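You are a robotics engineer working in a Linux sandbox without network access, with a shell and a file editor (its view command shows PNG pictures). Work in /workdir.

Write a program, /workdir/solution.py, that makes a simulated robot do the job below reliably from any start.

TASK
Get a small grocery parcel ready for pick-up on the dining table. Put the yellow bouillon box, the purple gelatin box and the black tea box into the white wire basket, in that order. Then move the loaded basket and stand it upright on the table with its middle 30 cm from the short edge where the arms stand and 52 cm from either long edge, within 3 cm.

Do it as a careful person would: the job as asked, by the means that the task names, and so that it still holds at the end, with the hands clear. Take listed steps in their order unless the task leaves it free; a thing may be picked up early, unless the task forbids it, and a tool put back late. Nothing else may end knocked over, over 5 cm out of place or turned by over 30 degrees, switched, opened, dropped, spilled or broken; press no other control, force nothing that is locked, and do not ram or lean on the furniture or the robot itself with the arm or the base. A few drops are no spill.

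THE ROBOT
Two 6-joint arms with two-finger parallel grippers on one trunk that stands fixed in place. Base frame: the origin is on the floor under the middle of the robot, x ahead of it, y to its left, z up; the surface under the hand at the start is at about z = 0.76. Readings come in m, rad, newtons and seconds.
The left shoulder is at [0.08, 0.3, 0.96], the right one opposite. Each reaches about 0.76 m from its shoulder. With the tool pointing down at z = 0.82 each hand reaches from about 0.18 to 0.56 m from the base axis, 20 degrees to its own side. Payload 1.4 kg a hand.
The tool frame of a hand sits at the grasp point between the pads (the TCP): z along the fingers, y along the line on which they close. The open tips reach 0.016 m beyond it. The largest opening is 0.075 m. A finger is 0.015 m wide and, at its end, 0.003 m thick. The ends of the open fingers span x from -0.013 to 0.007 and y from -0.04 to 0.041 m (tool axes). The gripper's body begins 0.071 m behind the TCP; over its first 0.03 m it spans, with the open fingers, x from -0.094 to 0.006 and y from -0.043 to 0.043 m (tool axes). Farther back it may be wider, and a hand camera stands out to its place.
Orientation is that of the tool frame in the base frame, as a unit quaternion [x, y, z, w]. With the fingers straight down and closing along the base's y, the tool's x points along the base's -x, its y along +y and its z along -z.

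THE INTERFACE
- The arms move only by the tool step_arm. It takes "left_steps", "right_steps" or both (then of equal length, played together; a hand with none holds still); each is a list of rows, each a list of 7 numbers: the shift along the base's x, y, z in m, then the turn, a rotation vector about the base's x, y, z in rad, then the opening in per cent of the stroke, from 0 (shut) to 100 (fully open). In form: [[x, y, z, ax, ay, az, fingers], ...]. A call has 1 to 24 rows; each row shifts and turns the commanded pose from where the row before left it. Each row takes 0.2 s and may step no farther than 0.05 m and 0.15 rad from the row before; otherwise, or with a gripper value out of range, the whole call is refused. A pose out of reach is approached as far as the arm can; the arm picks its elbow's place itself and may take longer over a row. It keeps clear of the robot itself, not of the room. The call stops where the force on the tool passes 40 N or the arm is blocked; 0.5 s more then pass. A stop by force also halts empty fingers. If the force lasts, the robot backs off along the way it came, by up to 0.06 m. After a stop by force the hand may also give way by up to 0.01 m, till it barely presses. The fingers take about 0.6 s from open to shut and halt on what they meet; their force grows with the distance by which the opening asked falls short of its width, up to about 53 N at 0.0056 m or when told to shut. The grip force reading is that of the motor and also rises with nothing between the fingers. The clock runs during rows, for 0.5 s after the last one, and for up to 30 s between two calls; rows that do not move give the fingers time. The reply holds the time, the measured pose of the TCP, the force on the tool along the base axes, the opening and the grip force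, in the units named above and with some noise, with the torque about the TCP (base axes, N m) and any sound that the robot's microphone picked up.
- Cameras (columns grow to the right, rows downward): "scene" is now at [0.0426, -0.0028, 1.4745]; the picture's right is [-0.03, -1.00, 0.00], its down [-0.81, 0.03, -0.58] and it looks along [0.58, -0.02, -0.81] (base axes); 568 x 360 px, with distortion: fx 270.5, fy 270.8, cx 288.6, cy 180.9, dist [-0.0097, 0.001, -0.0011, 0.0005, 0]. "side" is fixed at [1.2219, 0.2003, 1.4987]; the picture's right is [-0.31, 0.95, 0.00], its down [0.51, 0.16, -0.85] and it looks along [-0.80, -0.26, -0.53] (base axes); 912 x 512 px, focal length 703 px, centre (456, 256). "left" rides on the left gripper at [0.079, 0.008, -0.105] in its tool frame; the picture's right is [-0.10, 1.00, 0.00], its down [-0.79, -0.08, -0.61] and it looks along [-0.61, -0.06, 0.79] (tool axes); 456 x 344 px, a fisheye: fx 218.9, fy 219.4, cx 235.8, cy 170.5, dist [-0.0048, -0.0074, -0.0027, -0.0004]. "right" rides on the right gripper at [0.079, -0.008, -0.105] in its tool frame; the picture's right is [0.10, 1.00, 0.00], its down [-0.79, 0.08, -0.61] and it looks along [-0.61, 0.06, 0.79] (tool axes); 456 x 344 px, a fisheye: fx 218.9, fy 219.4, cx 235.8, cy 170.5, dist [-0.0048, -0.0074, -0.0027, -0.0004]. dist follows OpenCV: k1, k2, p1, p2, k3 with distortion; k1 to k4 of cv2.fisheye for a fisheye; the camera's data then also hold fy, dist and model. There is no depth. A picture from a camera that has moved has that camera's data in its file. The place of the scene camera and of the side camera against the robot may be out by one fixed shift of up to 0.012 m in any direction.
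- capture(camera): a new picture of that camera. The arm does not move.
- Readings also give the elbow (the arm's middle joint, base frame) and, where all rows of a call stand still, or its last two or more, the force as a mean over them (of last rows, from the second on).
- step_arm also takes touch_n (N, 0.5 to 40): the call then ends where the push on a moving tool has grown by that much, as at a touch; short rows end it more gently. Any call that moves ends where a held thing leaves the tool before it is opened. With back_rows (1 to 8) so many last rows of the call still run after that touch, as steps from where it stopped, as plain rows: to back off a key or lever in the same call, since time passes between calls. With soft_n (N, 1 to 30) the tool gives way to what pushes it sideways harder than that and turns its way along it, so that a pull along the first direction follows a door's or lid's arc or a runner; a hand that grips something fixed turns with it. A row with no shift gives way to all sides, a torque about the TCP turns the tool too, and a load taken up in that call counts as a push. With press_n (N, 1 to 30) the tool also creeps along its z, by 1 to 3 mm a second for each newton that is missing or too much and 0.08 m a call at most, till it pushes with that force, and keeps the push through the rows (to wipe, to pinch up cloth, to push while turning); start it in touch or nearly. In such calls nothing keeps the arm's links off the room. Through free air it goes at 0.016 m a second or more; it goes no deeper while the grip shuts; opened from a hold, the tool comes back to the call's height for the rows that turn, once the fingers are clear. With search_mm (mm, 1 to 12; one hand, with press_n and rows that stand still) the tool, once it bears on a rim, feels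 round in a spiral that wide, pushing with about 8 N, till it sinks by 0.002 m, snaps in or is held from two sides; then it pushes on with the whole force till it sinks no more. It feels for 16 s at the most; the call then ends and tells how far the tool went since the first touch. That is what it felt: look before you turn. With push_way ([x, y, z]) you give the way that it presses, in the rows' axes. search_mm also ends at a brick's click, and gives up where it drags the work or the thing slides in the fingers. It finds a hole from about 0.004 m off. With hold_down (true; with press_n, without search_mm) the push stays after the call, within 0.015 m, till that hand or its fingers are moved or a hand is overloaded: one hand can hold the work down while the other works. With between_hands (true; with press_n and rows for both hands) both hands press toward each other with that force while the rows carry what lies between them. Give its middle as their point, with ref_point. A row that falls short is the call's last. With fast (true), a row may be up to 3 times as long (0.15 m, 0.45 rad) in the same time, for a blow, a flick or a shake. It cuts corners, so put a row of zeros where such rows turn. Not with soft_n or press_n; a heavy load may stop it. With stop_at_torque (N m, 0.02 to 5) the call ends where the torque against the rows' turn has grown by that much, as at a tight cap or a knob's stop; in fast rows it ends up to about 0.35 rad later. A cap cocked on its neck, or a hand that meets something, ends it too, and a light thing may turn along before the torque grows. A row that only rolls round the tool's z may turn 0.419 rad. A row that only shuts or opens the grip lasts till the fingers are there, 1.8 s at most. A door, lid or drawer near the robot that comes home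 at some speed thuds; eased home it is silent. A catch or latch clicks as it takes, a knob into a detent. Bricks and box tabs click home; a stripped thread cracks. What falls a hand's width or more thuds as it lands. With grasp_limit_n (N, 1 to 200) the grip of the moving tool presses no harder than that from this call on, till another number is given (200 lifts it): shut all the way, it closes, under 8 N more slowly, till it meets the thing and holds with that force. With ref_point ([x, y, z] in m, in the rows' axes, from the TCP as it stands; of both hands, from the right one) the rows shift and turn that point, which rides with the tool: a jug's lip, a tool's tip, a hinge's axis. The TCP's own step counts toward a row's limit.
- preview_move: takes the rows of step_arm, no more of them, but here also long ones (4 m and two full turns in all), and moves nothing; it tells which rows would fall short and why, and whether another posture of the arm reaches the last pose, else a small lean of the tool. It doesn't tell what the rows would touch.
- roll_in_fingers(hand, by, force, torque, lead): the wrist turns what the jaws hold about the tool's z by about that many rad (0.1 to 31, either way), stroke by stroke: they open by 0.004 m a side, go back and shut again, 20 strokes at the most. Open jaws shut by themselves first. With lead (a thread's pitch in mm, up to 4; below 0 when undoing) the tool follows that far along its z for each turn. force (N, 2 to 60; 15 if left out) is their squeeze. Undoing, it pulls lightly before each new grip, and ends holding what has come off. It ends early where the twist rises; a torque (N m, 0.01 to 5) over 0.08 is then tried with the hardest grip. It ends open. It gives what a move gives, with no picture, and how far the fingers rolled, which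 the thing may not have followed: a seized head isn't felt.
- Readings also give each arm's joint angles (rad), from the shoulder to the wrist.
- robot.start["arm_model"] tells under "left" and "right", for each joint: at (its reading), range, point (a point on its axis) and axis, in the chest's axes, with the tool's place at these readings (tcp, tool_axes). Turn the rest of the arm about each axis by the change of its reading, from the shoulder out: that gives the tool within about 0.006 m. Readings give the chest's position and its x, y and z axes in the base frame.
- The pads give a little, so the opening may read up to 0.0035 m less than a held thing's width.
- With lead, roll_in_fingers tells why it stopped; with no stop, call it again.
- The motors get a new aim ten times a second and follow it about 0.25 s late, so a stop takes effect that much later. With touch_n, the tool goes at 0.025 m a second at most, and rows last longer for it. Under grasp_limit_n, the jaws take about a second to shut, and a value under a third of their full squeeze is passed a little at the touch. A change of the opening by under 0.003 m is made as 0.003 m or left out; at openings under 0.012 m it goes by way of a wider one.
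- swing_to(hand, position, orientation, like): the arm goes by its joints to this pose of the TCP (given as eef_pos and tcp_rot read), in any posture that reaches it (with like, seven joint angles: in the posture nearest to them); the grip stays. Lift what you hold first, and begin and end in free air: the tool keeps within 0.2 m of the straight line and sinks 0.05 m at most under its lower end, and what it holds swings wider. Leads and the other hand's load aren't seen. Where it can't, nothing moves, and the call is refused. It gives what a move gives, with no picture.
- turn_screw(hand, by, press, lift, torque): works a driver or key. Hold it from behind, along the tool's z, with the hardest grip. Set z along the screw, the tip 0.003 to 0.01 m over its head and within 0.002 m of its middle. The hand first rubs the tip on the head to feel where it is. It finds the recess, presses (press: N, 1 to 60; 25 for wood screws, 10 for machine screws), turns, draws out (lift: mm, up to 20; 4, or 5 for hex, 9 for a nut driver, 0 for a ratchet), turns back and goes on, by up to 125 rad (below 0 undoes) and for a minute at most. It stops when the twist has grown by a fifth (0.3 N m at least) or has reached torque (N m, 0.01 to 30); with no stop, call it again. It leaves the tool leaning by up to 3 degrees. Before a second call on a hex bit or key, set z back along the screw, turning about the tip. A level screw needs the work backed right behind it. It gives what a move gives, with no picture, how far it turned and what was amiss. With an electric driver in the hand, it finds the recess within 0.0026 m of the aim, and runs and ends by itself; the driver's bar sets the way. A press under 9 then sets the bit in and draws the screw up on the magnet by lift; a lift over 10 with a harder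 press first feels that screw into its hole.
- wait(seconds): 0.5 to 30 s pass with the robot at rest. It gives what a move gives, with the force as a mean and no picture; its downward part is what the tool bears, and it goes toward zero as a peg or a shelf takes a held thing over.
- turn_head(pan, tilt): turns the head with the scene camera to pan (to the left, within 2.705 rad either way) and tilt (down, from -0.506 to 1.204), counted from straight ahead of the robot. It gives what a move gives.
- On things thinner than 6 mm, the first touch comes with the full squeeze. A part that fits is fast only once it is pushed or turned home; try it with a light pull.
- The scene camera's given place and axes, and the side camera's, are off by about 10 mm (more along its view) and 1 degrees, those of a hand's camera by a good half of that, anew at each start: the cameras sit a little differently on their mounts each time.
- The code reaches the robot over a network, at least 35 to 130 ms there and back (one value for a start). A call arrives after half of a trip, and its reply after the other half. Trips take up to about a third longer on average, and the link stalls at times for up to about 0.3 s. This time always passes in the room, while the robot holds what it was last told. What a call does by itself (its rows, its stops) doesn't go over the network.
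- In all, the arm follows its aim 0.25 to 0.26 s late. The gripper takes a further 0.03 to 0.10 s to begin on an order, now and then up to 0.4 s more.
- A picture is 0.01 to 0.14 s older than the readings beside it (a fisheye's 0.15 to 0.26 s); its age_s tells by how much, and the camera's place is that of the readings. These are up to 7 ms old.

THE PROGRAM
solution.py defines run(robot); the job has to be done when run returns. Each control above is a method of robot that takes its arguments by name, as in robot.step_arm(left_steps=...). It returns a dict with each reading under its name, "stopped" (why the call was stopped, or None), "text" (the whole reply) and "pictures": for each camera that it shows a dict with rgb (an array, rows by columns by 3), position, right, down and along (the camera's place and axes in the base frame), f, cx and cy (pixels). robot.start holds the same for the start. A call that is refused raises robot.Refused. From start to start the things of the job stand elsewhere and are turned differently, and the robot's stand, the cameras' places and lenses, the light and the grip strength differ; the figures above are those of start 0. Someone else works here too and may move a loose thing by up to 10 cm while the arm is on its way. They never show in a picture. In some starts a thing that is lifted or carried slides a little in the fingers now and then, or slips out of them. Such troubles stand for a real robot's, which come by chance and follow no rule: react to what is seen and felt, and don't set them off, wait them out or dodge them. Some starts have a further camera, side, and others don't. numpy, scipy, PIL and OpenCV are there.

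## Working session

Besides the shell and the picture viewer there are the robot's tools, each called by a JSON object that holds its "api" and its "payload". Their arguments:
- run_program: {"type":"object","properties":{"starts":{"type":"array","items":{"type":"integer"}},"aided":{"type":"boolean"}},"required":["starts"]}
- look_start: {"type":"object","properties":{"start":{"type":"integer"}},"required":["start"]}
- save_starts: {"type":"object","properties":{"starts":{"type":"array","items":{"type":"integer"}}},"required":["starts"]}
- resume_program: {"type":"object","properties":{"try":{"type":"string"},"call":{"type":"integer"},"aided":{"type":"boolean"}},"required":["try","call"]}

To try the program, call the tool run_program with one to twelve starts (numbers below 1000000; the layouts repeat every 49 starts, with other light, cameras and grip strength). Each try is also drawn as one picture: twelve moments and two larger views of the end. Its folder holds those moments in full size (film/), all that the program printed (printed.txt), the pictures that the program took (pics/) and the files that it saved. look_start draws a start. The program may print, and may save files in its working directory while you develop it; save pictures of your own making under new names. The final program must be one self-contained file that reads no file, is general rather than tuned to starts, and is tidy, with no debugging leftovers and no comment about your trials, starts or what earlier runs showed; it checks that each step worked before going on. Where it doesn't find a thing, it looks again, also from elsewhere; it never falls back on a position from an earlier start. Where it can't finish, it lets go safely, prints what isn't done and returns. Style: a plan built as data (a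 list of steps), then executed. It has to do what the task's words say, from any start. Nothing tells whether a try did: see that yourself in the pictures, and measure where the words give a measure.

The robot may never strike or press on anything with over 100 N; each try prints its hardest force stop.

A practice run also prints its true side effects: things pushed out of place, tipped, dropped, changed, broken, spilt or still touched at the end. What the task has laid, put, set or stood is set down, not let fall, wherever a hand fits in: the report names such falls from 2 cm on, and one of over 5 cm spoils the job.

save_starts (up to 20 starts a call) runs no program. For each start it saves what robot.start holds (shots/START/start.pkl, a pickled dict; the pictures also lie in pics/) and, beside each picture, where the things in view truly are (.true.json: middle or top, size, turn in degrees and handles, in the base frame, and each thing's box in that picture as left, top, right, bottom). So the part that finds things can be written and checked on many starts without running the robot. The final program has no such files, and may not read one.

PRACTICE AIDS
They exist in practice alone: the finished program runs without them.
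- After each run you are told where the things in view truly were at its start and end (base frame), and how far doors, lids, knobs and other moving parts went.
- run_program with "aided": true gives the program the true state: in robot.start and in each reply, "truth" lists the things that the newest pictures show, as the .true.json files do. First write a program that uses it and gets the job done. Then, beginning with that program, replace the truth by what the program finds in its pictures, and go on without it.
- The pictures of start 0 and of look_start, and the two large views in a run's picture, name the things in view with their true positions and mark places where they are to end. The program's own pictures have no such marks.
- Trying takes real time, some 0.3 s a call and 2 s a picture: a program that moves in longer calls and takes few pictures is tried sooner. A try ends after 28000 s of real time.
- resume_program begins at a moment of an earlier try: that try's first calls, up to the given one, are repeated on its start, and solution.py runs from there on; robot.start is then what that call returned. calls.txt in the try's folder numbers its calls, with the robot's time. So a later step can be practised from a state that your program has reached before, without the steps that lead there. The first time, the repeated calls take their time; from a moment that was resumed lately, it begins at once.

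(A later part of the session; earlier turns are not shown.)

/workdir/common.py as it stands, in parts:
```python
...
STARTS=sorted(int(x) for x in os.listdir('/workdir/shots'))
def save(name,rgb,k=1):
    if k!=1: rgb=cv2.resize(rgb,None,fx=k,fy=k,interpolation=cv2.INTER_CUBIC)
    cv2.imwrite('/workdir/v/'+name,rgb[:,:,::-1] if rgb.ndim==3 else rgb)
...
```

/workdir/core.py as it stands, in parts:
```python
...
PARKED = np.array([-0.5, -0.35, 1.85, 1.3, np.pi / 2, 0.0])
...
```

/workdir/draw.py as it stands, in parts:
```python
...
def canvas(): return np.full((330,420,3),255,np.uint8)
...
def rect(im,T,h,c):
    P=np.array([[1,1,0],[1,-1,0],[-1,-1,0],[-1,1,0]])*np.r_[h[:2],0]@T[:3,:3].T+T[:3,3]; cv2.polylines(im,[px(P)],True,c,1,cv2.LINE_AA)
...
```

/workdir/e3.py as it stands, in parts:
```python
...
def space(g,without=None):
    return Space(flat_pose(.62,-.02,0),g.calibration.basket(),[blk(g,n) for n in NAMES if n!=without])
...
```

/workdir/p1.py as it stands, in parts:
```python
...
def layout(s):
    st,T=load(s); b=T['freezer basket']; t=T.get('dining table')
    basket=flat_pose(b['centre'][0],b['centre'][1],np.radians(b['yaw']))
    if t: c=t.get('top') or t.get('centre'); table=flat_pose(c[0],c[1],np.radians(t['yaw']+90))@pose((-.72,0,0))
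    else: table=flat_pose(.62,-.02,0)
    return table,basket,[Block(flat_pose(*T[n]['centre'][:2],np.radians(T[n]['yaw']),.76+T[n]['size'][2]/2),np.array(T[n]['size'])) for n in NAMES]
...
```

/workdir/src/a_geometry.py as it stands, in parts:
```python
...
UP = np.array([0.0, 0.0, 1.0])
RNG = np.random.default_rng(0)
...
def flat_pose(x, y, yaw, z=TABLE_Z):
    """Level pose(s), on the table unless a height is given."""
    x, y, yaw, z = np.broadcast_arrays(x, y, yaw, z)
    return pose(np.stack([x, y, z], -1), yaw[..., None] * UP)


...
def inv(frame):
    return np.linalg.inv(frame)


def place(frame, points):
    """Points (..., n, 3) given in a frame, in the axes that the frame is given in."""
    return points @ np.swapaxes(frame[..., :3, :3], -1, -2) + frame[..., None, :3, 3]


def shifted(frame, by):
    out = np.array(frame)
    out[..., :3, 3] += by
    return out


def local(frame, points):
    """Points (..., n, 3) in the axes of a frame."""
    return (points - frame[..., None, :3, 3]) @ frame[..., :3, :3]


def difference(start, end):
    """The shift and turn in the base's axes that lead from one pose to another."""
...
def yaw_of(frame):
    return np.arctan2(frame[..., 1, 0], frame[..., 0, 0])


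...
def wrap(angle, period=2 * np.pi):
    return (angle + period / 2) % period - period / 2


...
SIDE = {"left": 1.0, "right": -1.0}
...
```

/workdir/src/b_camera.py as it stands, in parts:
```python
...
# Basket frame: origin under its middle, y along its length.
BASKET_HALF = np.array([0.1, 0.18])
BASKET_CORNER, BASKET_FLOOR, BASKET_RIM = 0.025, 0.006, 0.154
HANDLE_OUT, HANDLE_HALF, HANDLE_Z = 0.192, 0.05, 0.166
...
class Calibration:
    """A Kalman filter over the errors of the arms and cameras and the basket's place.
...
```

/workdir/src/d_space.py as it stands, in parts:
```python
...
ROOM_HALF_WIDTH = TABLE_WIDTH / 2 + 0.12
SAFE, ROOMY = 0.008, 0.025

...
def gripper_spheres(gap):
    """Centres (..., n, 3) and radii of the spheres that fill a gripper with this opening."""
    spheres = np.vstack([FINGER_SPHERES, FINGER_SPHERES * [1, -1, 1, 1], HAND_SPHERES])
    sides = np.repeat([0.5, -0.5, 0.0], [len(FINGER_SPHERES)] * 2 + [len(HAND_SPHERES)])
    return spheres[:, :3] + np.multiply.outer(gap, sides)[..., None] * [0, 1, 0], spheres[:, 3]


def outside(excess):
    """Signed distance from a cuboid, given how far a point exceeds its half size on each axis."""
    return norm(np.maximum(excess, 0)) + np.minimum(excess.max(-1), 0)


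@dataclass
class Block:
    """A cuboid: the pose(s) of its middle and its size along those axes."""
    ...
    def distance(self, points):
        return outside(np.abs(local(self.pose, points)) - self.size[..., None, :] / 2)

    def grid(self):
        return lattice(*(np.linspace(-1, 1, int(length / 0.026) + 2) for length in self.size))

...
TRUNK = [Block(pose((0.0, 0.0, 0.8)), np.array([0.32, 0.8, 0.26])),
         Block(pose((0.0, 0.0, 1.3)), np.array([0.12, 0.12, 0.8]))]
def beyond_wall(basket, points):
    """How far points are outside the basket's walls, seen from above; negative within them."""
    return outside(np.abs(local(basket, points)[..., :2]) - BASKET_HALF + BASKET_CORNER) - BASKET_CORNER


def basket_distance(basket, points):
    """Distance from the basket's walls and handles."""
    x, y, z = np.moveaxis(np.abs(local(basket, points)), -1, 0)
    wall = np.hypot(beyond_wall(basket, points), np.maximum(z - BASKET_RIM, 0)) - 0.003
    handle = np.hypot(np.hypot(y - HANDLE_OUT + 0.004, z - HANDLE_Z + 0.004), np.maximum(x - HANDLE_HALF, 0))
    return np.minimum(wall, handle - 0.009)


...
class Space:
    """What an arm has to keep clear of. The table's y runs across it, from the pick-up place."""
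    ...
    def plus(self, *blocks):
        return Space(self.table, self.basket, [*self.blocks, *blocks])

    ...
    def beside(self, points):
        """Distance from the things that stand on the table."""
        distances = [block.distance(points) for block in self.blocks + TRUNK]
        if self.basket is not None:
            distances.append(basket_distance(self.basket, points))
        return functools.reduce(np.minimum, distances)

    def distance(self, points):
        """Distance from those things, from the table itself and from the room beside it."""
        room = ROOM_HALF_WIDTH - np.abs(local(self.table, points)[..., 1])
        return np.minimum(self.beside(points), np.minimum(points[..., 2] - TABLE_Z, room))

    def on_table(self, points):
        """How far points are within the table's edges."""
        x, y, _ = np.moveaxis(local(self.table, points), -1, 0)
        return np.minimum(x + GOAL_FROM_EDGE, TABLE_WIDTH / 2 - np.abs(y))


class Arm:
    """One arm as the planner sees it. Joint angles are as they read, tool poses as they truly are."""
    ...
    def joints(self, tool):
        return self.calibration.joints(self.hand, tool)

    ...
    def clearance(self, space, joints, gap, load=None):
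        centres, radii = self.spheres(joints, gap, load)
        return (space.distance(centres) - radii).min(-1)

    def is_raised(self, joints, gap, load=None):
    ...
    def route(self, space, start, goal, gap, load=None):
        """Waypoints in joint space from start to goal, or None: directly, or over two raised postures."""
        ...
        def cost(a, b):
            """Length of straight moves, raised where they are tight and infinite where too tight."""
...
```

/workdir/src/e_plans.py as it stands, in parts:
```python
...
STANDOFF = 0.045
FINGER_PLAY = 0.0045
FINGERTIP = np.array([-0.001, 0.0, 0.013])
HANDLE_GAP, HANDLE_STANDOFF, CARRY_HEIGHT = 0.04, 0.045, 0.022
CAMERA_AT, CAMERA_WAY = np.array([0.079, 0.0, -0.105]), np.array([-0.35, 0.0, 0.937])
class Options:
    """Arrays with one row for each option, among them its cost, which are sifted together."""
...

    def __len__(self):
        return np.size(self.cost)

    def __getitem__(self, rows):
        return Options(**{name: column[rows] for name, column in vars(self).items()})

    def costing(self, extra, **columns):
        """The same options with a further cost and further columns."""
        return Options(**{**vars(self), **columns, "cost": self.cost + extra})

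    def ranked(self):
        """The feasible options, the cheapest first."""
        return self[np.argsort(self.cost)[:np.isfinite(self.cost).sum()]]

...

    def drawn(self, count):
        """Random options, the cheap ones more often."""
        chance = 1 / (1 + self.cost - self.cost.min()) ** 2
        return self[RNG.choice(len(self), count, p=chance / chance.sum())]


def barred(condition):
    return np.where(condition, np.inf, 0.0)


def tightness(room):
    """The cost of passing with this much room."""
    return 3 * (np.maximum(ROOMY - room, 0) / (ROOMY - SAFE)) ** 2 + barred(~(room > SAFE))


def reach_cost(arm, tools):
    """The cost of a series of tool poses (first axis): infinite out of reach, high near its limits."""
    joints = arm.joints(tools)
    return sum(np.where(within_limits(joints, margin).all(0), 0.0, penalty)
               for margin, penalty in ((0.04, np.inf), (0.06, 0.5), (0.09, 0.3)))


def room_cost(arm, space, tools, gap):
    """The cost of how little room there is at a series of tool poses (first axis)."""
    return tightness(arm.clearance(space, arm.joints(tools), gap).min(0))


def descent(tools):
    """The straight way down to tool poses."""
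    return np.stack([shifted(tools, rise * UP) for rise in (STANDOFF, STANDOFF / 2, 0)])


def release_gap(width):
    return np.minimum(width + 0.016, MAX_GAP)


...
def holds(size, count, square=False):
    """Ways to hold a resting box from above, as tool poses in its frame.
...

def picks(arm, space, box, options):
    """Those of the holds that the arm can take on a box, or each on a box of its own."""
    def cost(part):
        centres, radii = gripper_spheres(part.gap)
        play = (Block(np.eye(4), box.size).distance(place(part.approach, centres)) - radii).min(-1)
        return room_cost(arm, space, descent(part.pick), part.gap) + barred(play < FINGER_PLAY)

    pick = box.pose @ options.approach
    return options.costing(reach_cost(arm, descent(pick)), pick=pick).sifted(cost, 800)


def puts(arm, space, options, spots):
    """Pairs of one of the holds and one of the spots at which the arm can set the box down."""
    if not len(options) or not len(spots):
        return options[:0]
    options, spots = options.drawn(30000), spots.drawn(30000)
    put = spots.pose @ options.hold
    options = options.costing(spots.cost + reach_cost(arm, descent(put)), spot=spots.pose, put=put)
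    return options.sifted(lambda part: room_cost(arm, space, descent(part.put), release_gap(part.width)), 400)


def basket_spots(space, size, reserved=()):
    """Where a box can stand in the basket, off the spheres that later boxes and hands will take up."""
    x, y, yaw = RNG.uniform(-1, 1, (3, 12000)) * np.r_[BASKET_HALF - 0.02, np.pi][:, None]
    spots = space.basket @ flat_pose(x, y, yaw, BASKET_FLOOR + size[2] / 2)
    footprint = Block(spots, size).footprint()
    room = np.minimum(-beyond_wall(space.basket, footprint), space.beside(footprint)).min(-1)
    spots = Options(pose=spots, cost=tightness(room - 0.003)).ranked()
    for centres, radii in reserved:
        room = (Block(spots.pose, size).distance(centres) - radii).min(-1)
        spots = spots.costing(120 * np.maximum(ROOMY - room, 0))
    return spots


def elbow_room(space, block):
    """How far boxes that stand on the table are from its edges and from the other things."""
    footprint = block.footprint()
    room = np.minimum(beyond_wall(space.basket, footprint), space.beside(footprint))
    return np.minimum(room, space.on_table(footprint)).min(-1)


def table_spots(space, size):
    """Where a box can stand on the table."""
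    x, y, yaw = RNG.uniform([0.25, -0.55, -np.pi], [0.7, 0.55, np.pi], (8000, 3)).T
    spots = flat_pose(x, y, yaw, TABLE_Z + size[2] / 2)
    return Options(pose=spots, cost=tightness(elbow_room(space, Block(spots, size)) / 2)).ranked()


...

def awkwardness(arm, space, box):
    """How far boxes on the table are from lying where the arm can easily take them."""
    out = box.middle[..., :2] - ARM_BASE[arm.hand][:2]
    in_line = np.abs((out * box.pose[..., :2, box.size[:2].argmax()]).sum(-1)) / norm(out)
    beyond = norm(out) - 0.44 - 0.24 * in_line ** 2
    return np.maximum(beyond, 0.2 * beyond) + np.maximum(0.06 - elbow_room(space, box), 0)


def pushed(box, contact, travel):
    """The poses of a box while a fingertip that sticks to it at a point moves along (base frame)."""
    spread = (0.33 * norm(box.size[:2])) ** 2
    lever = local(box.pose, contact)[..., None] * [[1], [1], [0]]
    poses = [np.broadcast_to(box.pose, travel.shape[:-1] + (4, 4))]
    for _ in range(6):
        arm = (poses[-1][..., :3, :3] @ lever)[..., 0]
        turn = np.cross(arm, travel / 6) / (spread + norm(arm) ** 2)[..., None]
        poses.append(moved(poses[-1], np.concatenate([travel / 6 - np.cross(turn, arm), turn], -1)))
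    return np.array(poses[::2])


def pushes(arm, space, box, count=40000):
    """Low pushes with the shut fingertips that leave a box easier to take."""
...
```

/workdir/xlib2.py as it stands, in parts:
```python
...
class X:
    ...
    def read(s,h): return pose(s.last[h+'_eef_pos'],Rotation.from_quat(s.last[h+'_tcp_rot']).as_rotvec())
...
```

View /workdir/v/a.png

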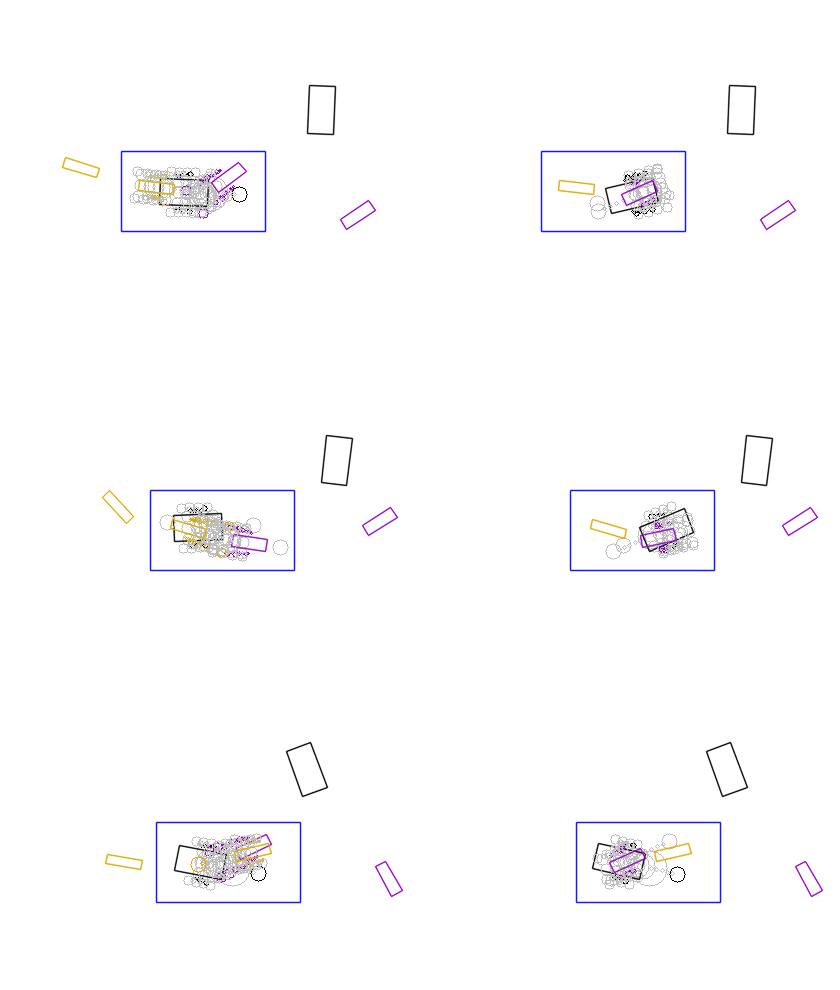

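```bash
cd /workdir; python3 - <<'EOF'
p='/workdir/src/d_space.py'; s=open(p).read()
a=s.index('def outside('); b=s.index('@dataclass\nclass Block')
s=s[:a]+'''def outside(*excess):
    """Signed distance from a cuboid, given how far a point exceeds its half size on each axis."""
    return np.sqrt(sum(np.maximum(e, 0) ** 2 for e in excess)) + np.minimum(functools.reduce(np.maximum, excess), 0)


def coordinates(frame, points):
    """The x, y and z of points (..., n, 3) in the axes of a frame."""
    frame = frame.astype(np.float32)
    turned = np.swapaxes(frame[..., :3, :3], -1, -2)
    return np.moveaxis(turned @ np.swapaxes(points.astype(np.float32), -1, -2) - turned @ frame[..., :3, 3:], -2, 0)


'''+s[b:]
s=s.replace("return outside(np.abs(local(self.pose, points)) - self.size[..., None, :] / 2)","return outside(*(np.abs(c) - float(half) for c, half in zip(coordinates(self.pose, points), self.size / 2)))")
s=s.replace("    return outside(np.abs(local(basket, points)[..., :2]) - BASKET_HALF + BASKET_CORNER) - BASKET_CORNER","""    x, y, _ = np.abs(coordinates(basket, points))
    return outside(x - BASKET_HALF[0] + BASKET_CORNER, y - BASKET_HALF[1] + BASKET_CORNER) - BASKET_CORNER""")
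s=s.replace("x, y, z = np.moveaxis(np.abs(local(basket, points)), -1, 0)","x, y, z = np.abs(coordinates(basket, points))")
s=s.replace("wall = np.hypot(beyond_wall(basket, points), np.maximum(z - BASKET_RIM, 0)) - 0.003","wall = outside(np.abs(beyond_wall(basket, points)), z - BASKET_RIM) - 0.003")
s=s.replace("handle = np.hypot(np.hypot(y - HANDLE_OUT + 0.004, z - HANDLE_Z + 0.004), np.maximum(x - HANDLE_HALF, 0))","handle = outside(x - HANDLE_HALF, np.abs(y - HANDLE_OUT + 0.004), np.abs(z - HANDLE_Z + 0.004))")
s=s.replace("np.abs(local(self.table, points)[..., 1])","np.abs(coordinates(self.table, points)[1])")
s=s.replace("x, y, _ = np.moveaxis(local(self.table, points), -1, 0)","x, y, _ = coordinates(self.table, points)")
s=s.replace("SAFE, ROOMY = 0.008, 0.025","SAFE, ROOMY = 0.007, 0.022")
s=s.replace('''        distances = [block.distance(points) for block in self.blocks + TRUNK]
        if self.basket is not None:
            distances.append(basket_distance(self.basket, points))
        return functools.reduce(np.minimum, distances)
''','''        distance = np.ones(points.shape[:-1]) if self.basket is None else basket_distance(self.basket, points)
        return functools.reduce(np.minimum, [block.distance(points) for block in self.blocks], distance)
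''')
s=s.replace('''        return (space.distance(centres) - radii).min(-1)
''','''        return (space.plus(*TRUNK).distance(centres) - radii).min(-1)
''')
open(p,'w').write(s)
p='/workdir/src/b_camera.py'; s=open(p).read()
s=s.replace("BASKET_HALF = np.array([0.1, 0.18])","BASKET_HALF = 0.1, 0.18")
open(p,'w').write(s)
p='/workdir/src/a_geometry.py'; s=open(p).read()
s=s.replace('''def local(frame, points):
    """Points (..., n, 3) in the axes of a frame."""
    return (points - frame[..., None, :3, 3]) @ frame[..., :3, :3]


''','')
open(p,'w').write(s)

p='/workdir/src/e_plans.py'; s=open(p).read()
s=s.replace('''    def drawn(self''','''    def varied(self, keys):
        """Of ranked options, the first for each row of keys."""
        return self[np.sort(np.unique(np.round(keys), axis=0, return_index=True)[1])]

    def drawn(self''')
s=s.replace('''    def __len__(self):
        return np.size(self.cost)
''','''    def __len__(self):
        return np.size(self.cost)

    def __add__(self, other):
        return Options(**{name: np.concatenate([column, getattr(other, name)]) for name, column in vars(self).items()})
''')
s=s.replace('''def room_cost(arm, space, tools, gap):
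    """The cost of how little room there is at a series of tool poses (first axis)."""
    return tightness(arm.clearance(space, arm.joints(tools), gap).min(0))
''','''def room_cost(space, tools, gap):
    """The cost of how little room the gripper has at a series of tool poses (first axis)."""
    centres, radii = gripper_spheres(gap)
    return tightness((space.distance(place(tools, centres)) - radii).min((0, 2)))
''')
s=s.replace("room_cost(arm, ","room_cost(")
s=s.replace("for rise in (STANDOFF, STANDOFF / 2, 0)])","for rise in (STANDOFF, 0)])")
a=s.index('def picks('); b=s.index('def elbow_room')
s=s[:a]+'''def picks(arm, space, box, options):
    """Those of the holds that the arm can take on a box, or each on a box of its own."""
    pick = box.pose @ options.approach
    options = options.costing(reach_cost(arm, descent(pick)), pick=pick).ranked()
    centres, radii = gripper_spheres(options.gap)
    play = (Block(np.eye(4), box.size).distance(place(options.approach, centres)) - radii).min(-1)
    return options.costing(room_cost(space, descent(options.pick), options.gap) + barred(play < FINGER_PLAY)).ranked()


def puts(arm, space, options, spots, count=30000):
    """Pairs of one of the holds and one of the spots at which the arm can set the box down."""
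    options, spots = (each.drawn(count if len(options) and len(spots) else 0) for each in (options, spots))
    put = spots.pose @ options.hold
    options = options.costing(spots.cost + reach_cost(arm, descent(put)), spot=spots.pose, put=put).ranked()
    return options.costing(room_cost(space, options.put[None], release_gap(options.width))).ranked()


def basket_spots(space, size):
    """Where a box can stand in the basket."""
    x, y, yaw = RNG.uniform([-0.06, -0.14, -np.pi], [0.06, 0.14, np.pi], (15000, 3)).T
    spots = space.basket @ flat_pose(x, y, yaw, BASKET_FLOOR + size[2] / 2)
    footprint = Block(spots, size).footprint()
    room = np.minimum(-beyond_wall(space.basket, footprint), space.beside(footprint)).min(-1)
    return Options(pose=spots, cost=tightness(room - 0.002)).ranked()


'''+s[b:]
a=s.index('@dataclass\nclass Transfer'); b=s.index('def awkwardness')
s=s[:a]+'''def ways_in(arms, space, box, detour_cost):
    """Varied ways to set a box into the basket: from where it stands, or after a detour for a new hold."""
    spots, ways = basket_spots(space, box.size), []
    for number, arm in enumerate(arms):
        anywhere = holds(box.size, 3000, square=True)
        for detour, options in enumerate([picks(arm, space, box, holds(box.size, 8000)),
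                                          anywhere.costing(detour_cost, pick=anywhere.hold)]):
            found = puts(arm, space, options, spots)
            ways.append(found.costing(0, arm=np.full(len(found), number), detour=np.full(len(found), bool(detour))))
    ways = sum(ways[1:], ways[0]).ranked()
    heading = np.arctan2(ways.put[:, 0, 1], ways.put[:, 1, 1])
    return ways.varied(np.c_[ways.spot[:, :2, 3] / 0.02, heading / 0.5, ways.detour])[:450]


def crowding(earlier, earlier_size, later, later_size):
    """For each pair of ways in, the cost of how near the later box and its gripper come to the earlier box."""
    centres, radii = gripper_spheres(release_gap(later.width))
    points = np.concatenate([place(later.put, centres), Block(later.spot, later_size).footprint()], 1)
    radii = np.r_[radii, np.zeros(points.shape[1] - len(radii))]
    rows = [(Block(spot, earlier_size).distance(points) - radii).min(-1) for spot in earlier.spot]
    return np.minimum(tightness(np.reshape(rows, (len(earlier), len(later))) - 0.002), 30)


def leaving_room(ways, sizes):
    """The first box's ways in, ranked by what the up to two later boxes will cost after them as well."""
    later = [(options, size) for options, size in zip(ways[1:], sizes[1:]) if len(options)]
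    costs = [options.cost + crowding(ways[0], sizes[0], options, size) for options, size in later]
    if len(later) == 2:
        between = crowding(*later[0], *later[1])
        costs = [np.reshape([first + (between + second).min(1) for first, second in zip(*costs)], costs[0].shape)]
    return ways[0].costing(costs[0].min(1) if costs else 0).ranked()


def detours(arms, space, box, wanted):
    """Ways to stand a box on the table such that one of the wanted holds can be taken on it there."""
    stages, ways = table_spots(space, box.size), []
    if len(stages):
        stages, wanted = stages.drawn(12000), wanted.drawn(12000)
        wanted = wanted.costing(stages.cost - wanted.cost.min(), pose=stages.pose)
        stages = [picks(arm, space, Block(each.pose, box.size), each)
                  for number, arm in enumerate(arms) for each in [wanted[wanted.arm == number]]]
        stages = sum(stages[1:], stages[0])
    for number, arm in enumerate(arms):
        found = puts(arm, space, picks(arm, space, box, holds(box.size, 8000)), stages)
        ways.append(found.costing(0, arm=np.full(len(found), number), detour=np.full(len(found), True)))
    return sum(ways[1:], ways[0]).ranked()


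def plan_transfers(arms, space, boxes, detour_cost):
    """Ranked picks and puts that take the first of the boxes into the basket, or a step nearer to it."""
    ways = [ways_in(arms, space.plus(*(other for other in boxes if other is not box)), box,
                    detour_cost if box is boxes[0] else DETOUR_COST) for box in boxes]
    ways = leaving_room(ways, [box.size for box in boxes])
    direct = ways[~ways.detour]
    if len(ways) and ways.detour[0]:
        return detours(arms, space.plus(*boxes[1:]), boxes[0], ways[ways.detour][:10])[:5] + direct
    return direct


'''+s[b:]
s=s.replace("FINGER_PLAY = 0.0045\n","FINGER_PLAY = 0.0045\nDETOUR_COST = 3.5\n")
s=s.replace('''        chance = 1 / (1 + self.cost - self.cost.min()) ** 2
        return self[RNG.choice(len(self), count, p=chance / chance.sum())]''','''        chance = np.cumsum(1 / (2 + self.cost - self.cost.min(initial=np.inf)) ** 2)
        return self[np.searchsorted(chance, RNG.random(count) * chance.max(initial=0))]''')
s=s.replace("lever = local(box.pose, contact)[..., None] * [[1], [1], [0]]","lever = coordinates(box.pose, contact).T[..., None] * [[1], [1], [0]]")
s=s.replace("BASKET_HALF - 0.02","np.subtract(BASKET_HALF, 0.02)")
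open(p,'w').write(s)
EOF
cat > p2.py <<'EOF'
from p1 import *; from draw import *
cal=Calibration(); arms=[Arm(h,cal) for h in SIDE]; PARKED=np.array([-0.5, -0.35, 1.85, 1.3, np.pi / 2, 0.0]); ims=[]
for s in [int(a) for a in sys.argv[1:]] or STARTS[:-2]:
    table,basket,B=layout(s); t0=time.time(); out=f'{s:2d}'; im=canvas(); rect(im,basket,BASKET_HALF,(0,0,255)); cv2.putText(im,str(s),(5,20),0,.6,(0,0,0))
    sp=lambda i:Space(table,basket,[b for j,b in enumerate(B) if j!=i])
    for i in range(3):
        out+=' |'; dc=DETOUR_COST
        for k in range(5):
            b=B[i]; rect(im,b.pose,b.size/2,COL[i])
            p=plan_transfers(arms,Space(table,basket,B[:i]),B[i:],dc)
            if len(p):
                w=p[0]; a=arms[w.arm]; up=lambda T:a.joints(shifted(T,STANDOFF*UP))
                r=[a.route(sp(i).plus(b),PARKED,up(w.pick),w.gap),a.route(sp(i),up(w.pick),up(w.put),w.width,Block(inv(w.hold),b.size))]
                B[i]=Block(w.spot,b.size); r.append(a.route(sp(-1),up(w.put),PARKED,release_gap(w.width)))
                out+=f" {a.hand[0]}{w.cost:.1f}{'T' if w.detour else ''}"+''.join('!' if x is None else '.' for x in r)
                if not w.detour: rect(im,w.spot,b.size/2,COL[i]); break
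                dc+=5; continue
            P=[(o.cost[0],a.hand,o[0]) for a in arms for o in [pushes(a,sp(i),b)] if len(o)]
            if not P: out+=' NOPUSH'; break
            c,h,o=min(P,key=lambda x:x[0]); B[i]=Block(o.boxes[-1],b.size); out+=f' push{h[0]}({np.degrees(wrap(yaw_of(B[i].pose)-yaw_of(b.pose))):.0f})'
    print(out,f'{time.time()-t0:.0f}s',flush=True); ims.append(im[40:300])
save(f'a{sys.argv[1]}.png',grid(ims,4))
EOF
export OMP_NUM_THREADS=1 OPENBLAS_NUM_THREADS=1; (timeout 560 python3 p2.py $(seq 0 23) > /tmp/a.txt 2>&1 & timeout 560 python3 p2.py $(seq 24 37) 39 40 41 42 43 45 46 47 48 > /tmp/b.txt 2>&1; wait); cat /tmp/a.txt /tmp/b.txt
```

```text
 0 | l6.4... | r4.0... | r1.1... 4s
 1 | l6.2... | r5.0... | r2.4T... l0.8... 5s
 2 | l6.0... | r5.5... | r1.9... 4s
 3 | l2.8... | r1.3... | r1.2... 5s
 4 | l7.4... | r4.8... | pushr(35) r1.0... 5s
 5 | l7.1... | r5.6... | r3.1... 4s
 6 | r7.8... | r5.0... | pushr(29) pushr(14) NOPUSH 8s
 7 | l6.8... | r5.6... | pushr(-25) r4.0T... r0.7... 6s
 8 | l6.4... | l4.6... | r2.2... 3s
 9 | l7.1... | r5.9... | pushr(41) pushr(12) NOPUSH 7s
10 | l4.3... | r2.5... | r1.4... 4s
11 | l12.2... | r0.1T... l6.5... | r4.8... 4s
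12 | l7.6... | l5.3... | r1.3... 3s
13 | l6.3... | r5.7... | pushr(53) r1.6... 5s
14 | r5.4... | r4.1... | pushr(49) r3.5... 6s
15 | l10.9... | r6.7... | r0.2T... l1.7... 3s
16 | l3.4... | r1.3... | r0.3... 4s
17 | l2.9... | r1.8... | r1.3... 5s
18 | l9.7... | r7.1... | r2.9... 2s
19 | l2.3... | r1.9... | r0.7... 5s
20 | l2.9... | r3.5... | r0.3... 3s
21 | l7.0... | r6.1... | r1.0... 2s
22 | r5.4... | r4.6... | r2.2T... r0.6... 4s
23 | l5.8... | r3.8... | r0.9... 3s
24 | r6.4... | r5.5... | r3.7... 4s
25 | l4.0... | r2.1... | r1.2... 5s
26 | l6.1... | r5.4... | pushr(-41) r0.5T... r0.7... 6s
27 | l6.6... | r4.6... | r2.5... 3s
28 | l3.2... | r1.7... | r0.9... 5s
29 | l6.6... | r3.1... | r1.1... 4s
30 | l3.4... | r3.1... | r0.6... 5s
31 | l9.7... | l6.2... | r9.0T... l0.8... 5s
32 | r11.5... | pushl(27) r9.5... | r4.7... 5s
33 | l5.5... | r2.1... | r0.8... 4s
34 | l9.0... | r6.8... | r1.0T... l1.4... 4s
35 | r6.6... | r5.0... | pushr(47) pushr(29) NOPUSH 7s
36 | l9.1... | r4.3T... r5.0... | pushr(-12) NOPUSH 7s
37 | l5.4... | r3.1... | r2.1... 5s
39 | l2.8... | r1.6... | r0.7... 5s
40 | r1.3... | r0.8... | r0.5... 5s
41 | r7.6... | r5.4... | NOPUSH 4s
42 | l1.4T... l11.9... | l10.3... | r0.4T... l1.5... 4s
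43 | l5.9... | l6.0... | r0.8T... l0.3... 5s
45 | l3.7... | r3.1... | r0.9... 3s
46 | r6.4... | r4.4T... r1.5... | r0.4... 5s
47 | l6.3... | r4.5... | r1.7... 4s
48 | l43.3... | l3.5... | pushl(-36) pushr(19) NOPUSH 4s
```

```bash
cd /workdir; export OMP_NUM_THREADS=1; python3 p2.py 6 9 35 36 41 48 0 10
```

```text
 6 | r7.6... | r5.6... | pushr(37) pushr(7) pushr(9) NOPUSH 6s
 9 | l7.2... | r5.8... | pushr(-32) pushr(-12) NOPUSH 4s
35 | r6.3... | r4.3... | pushr(47) pushr(32) NOPUSH 4s
36 | l8.8... | r4.3T... r5.1... | pushr(-17) NOPUSH 5s
41 | r7.0... | r5.3... | pushr(12) NOPUSH 3s
48 | l0.2T... l21.2... | r0.7T... l38.9... | pushl(-30) pushr(14) NOPUSH 6s
 0 | l5.1... | r6.3... | r1.3... 3s
10 | l4.7... | r2.5... | r2.1... 3s
```

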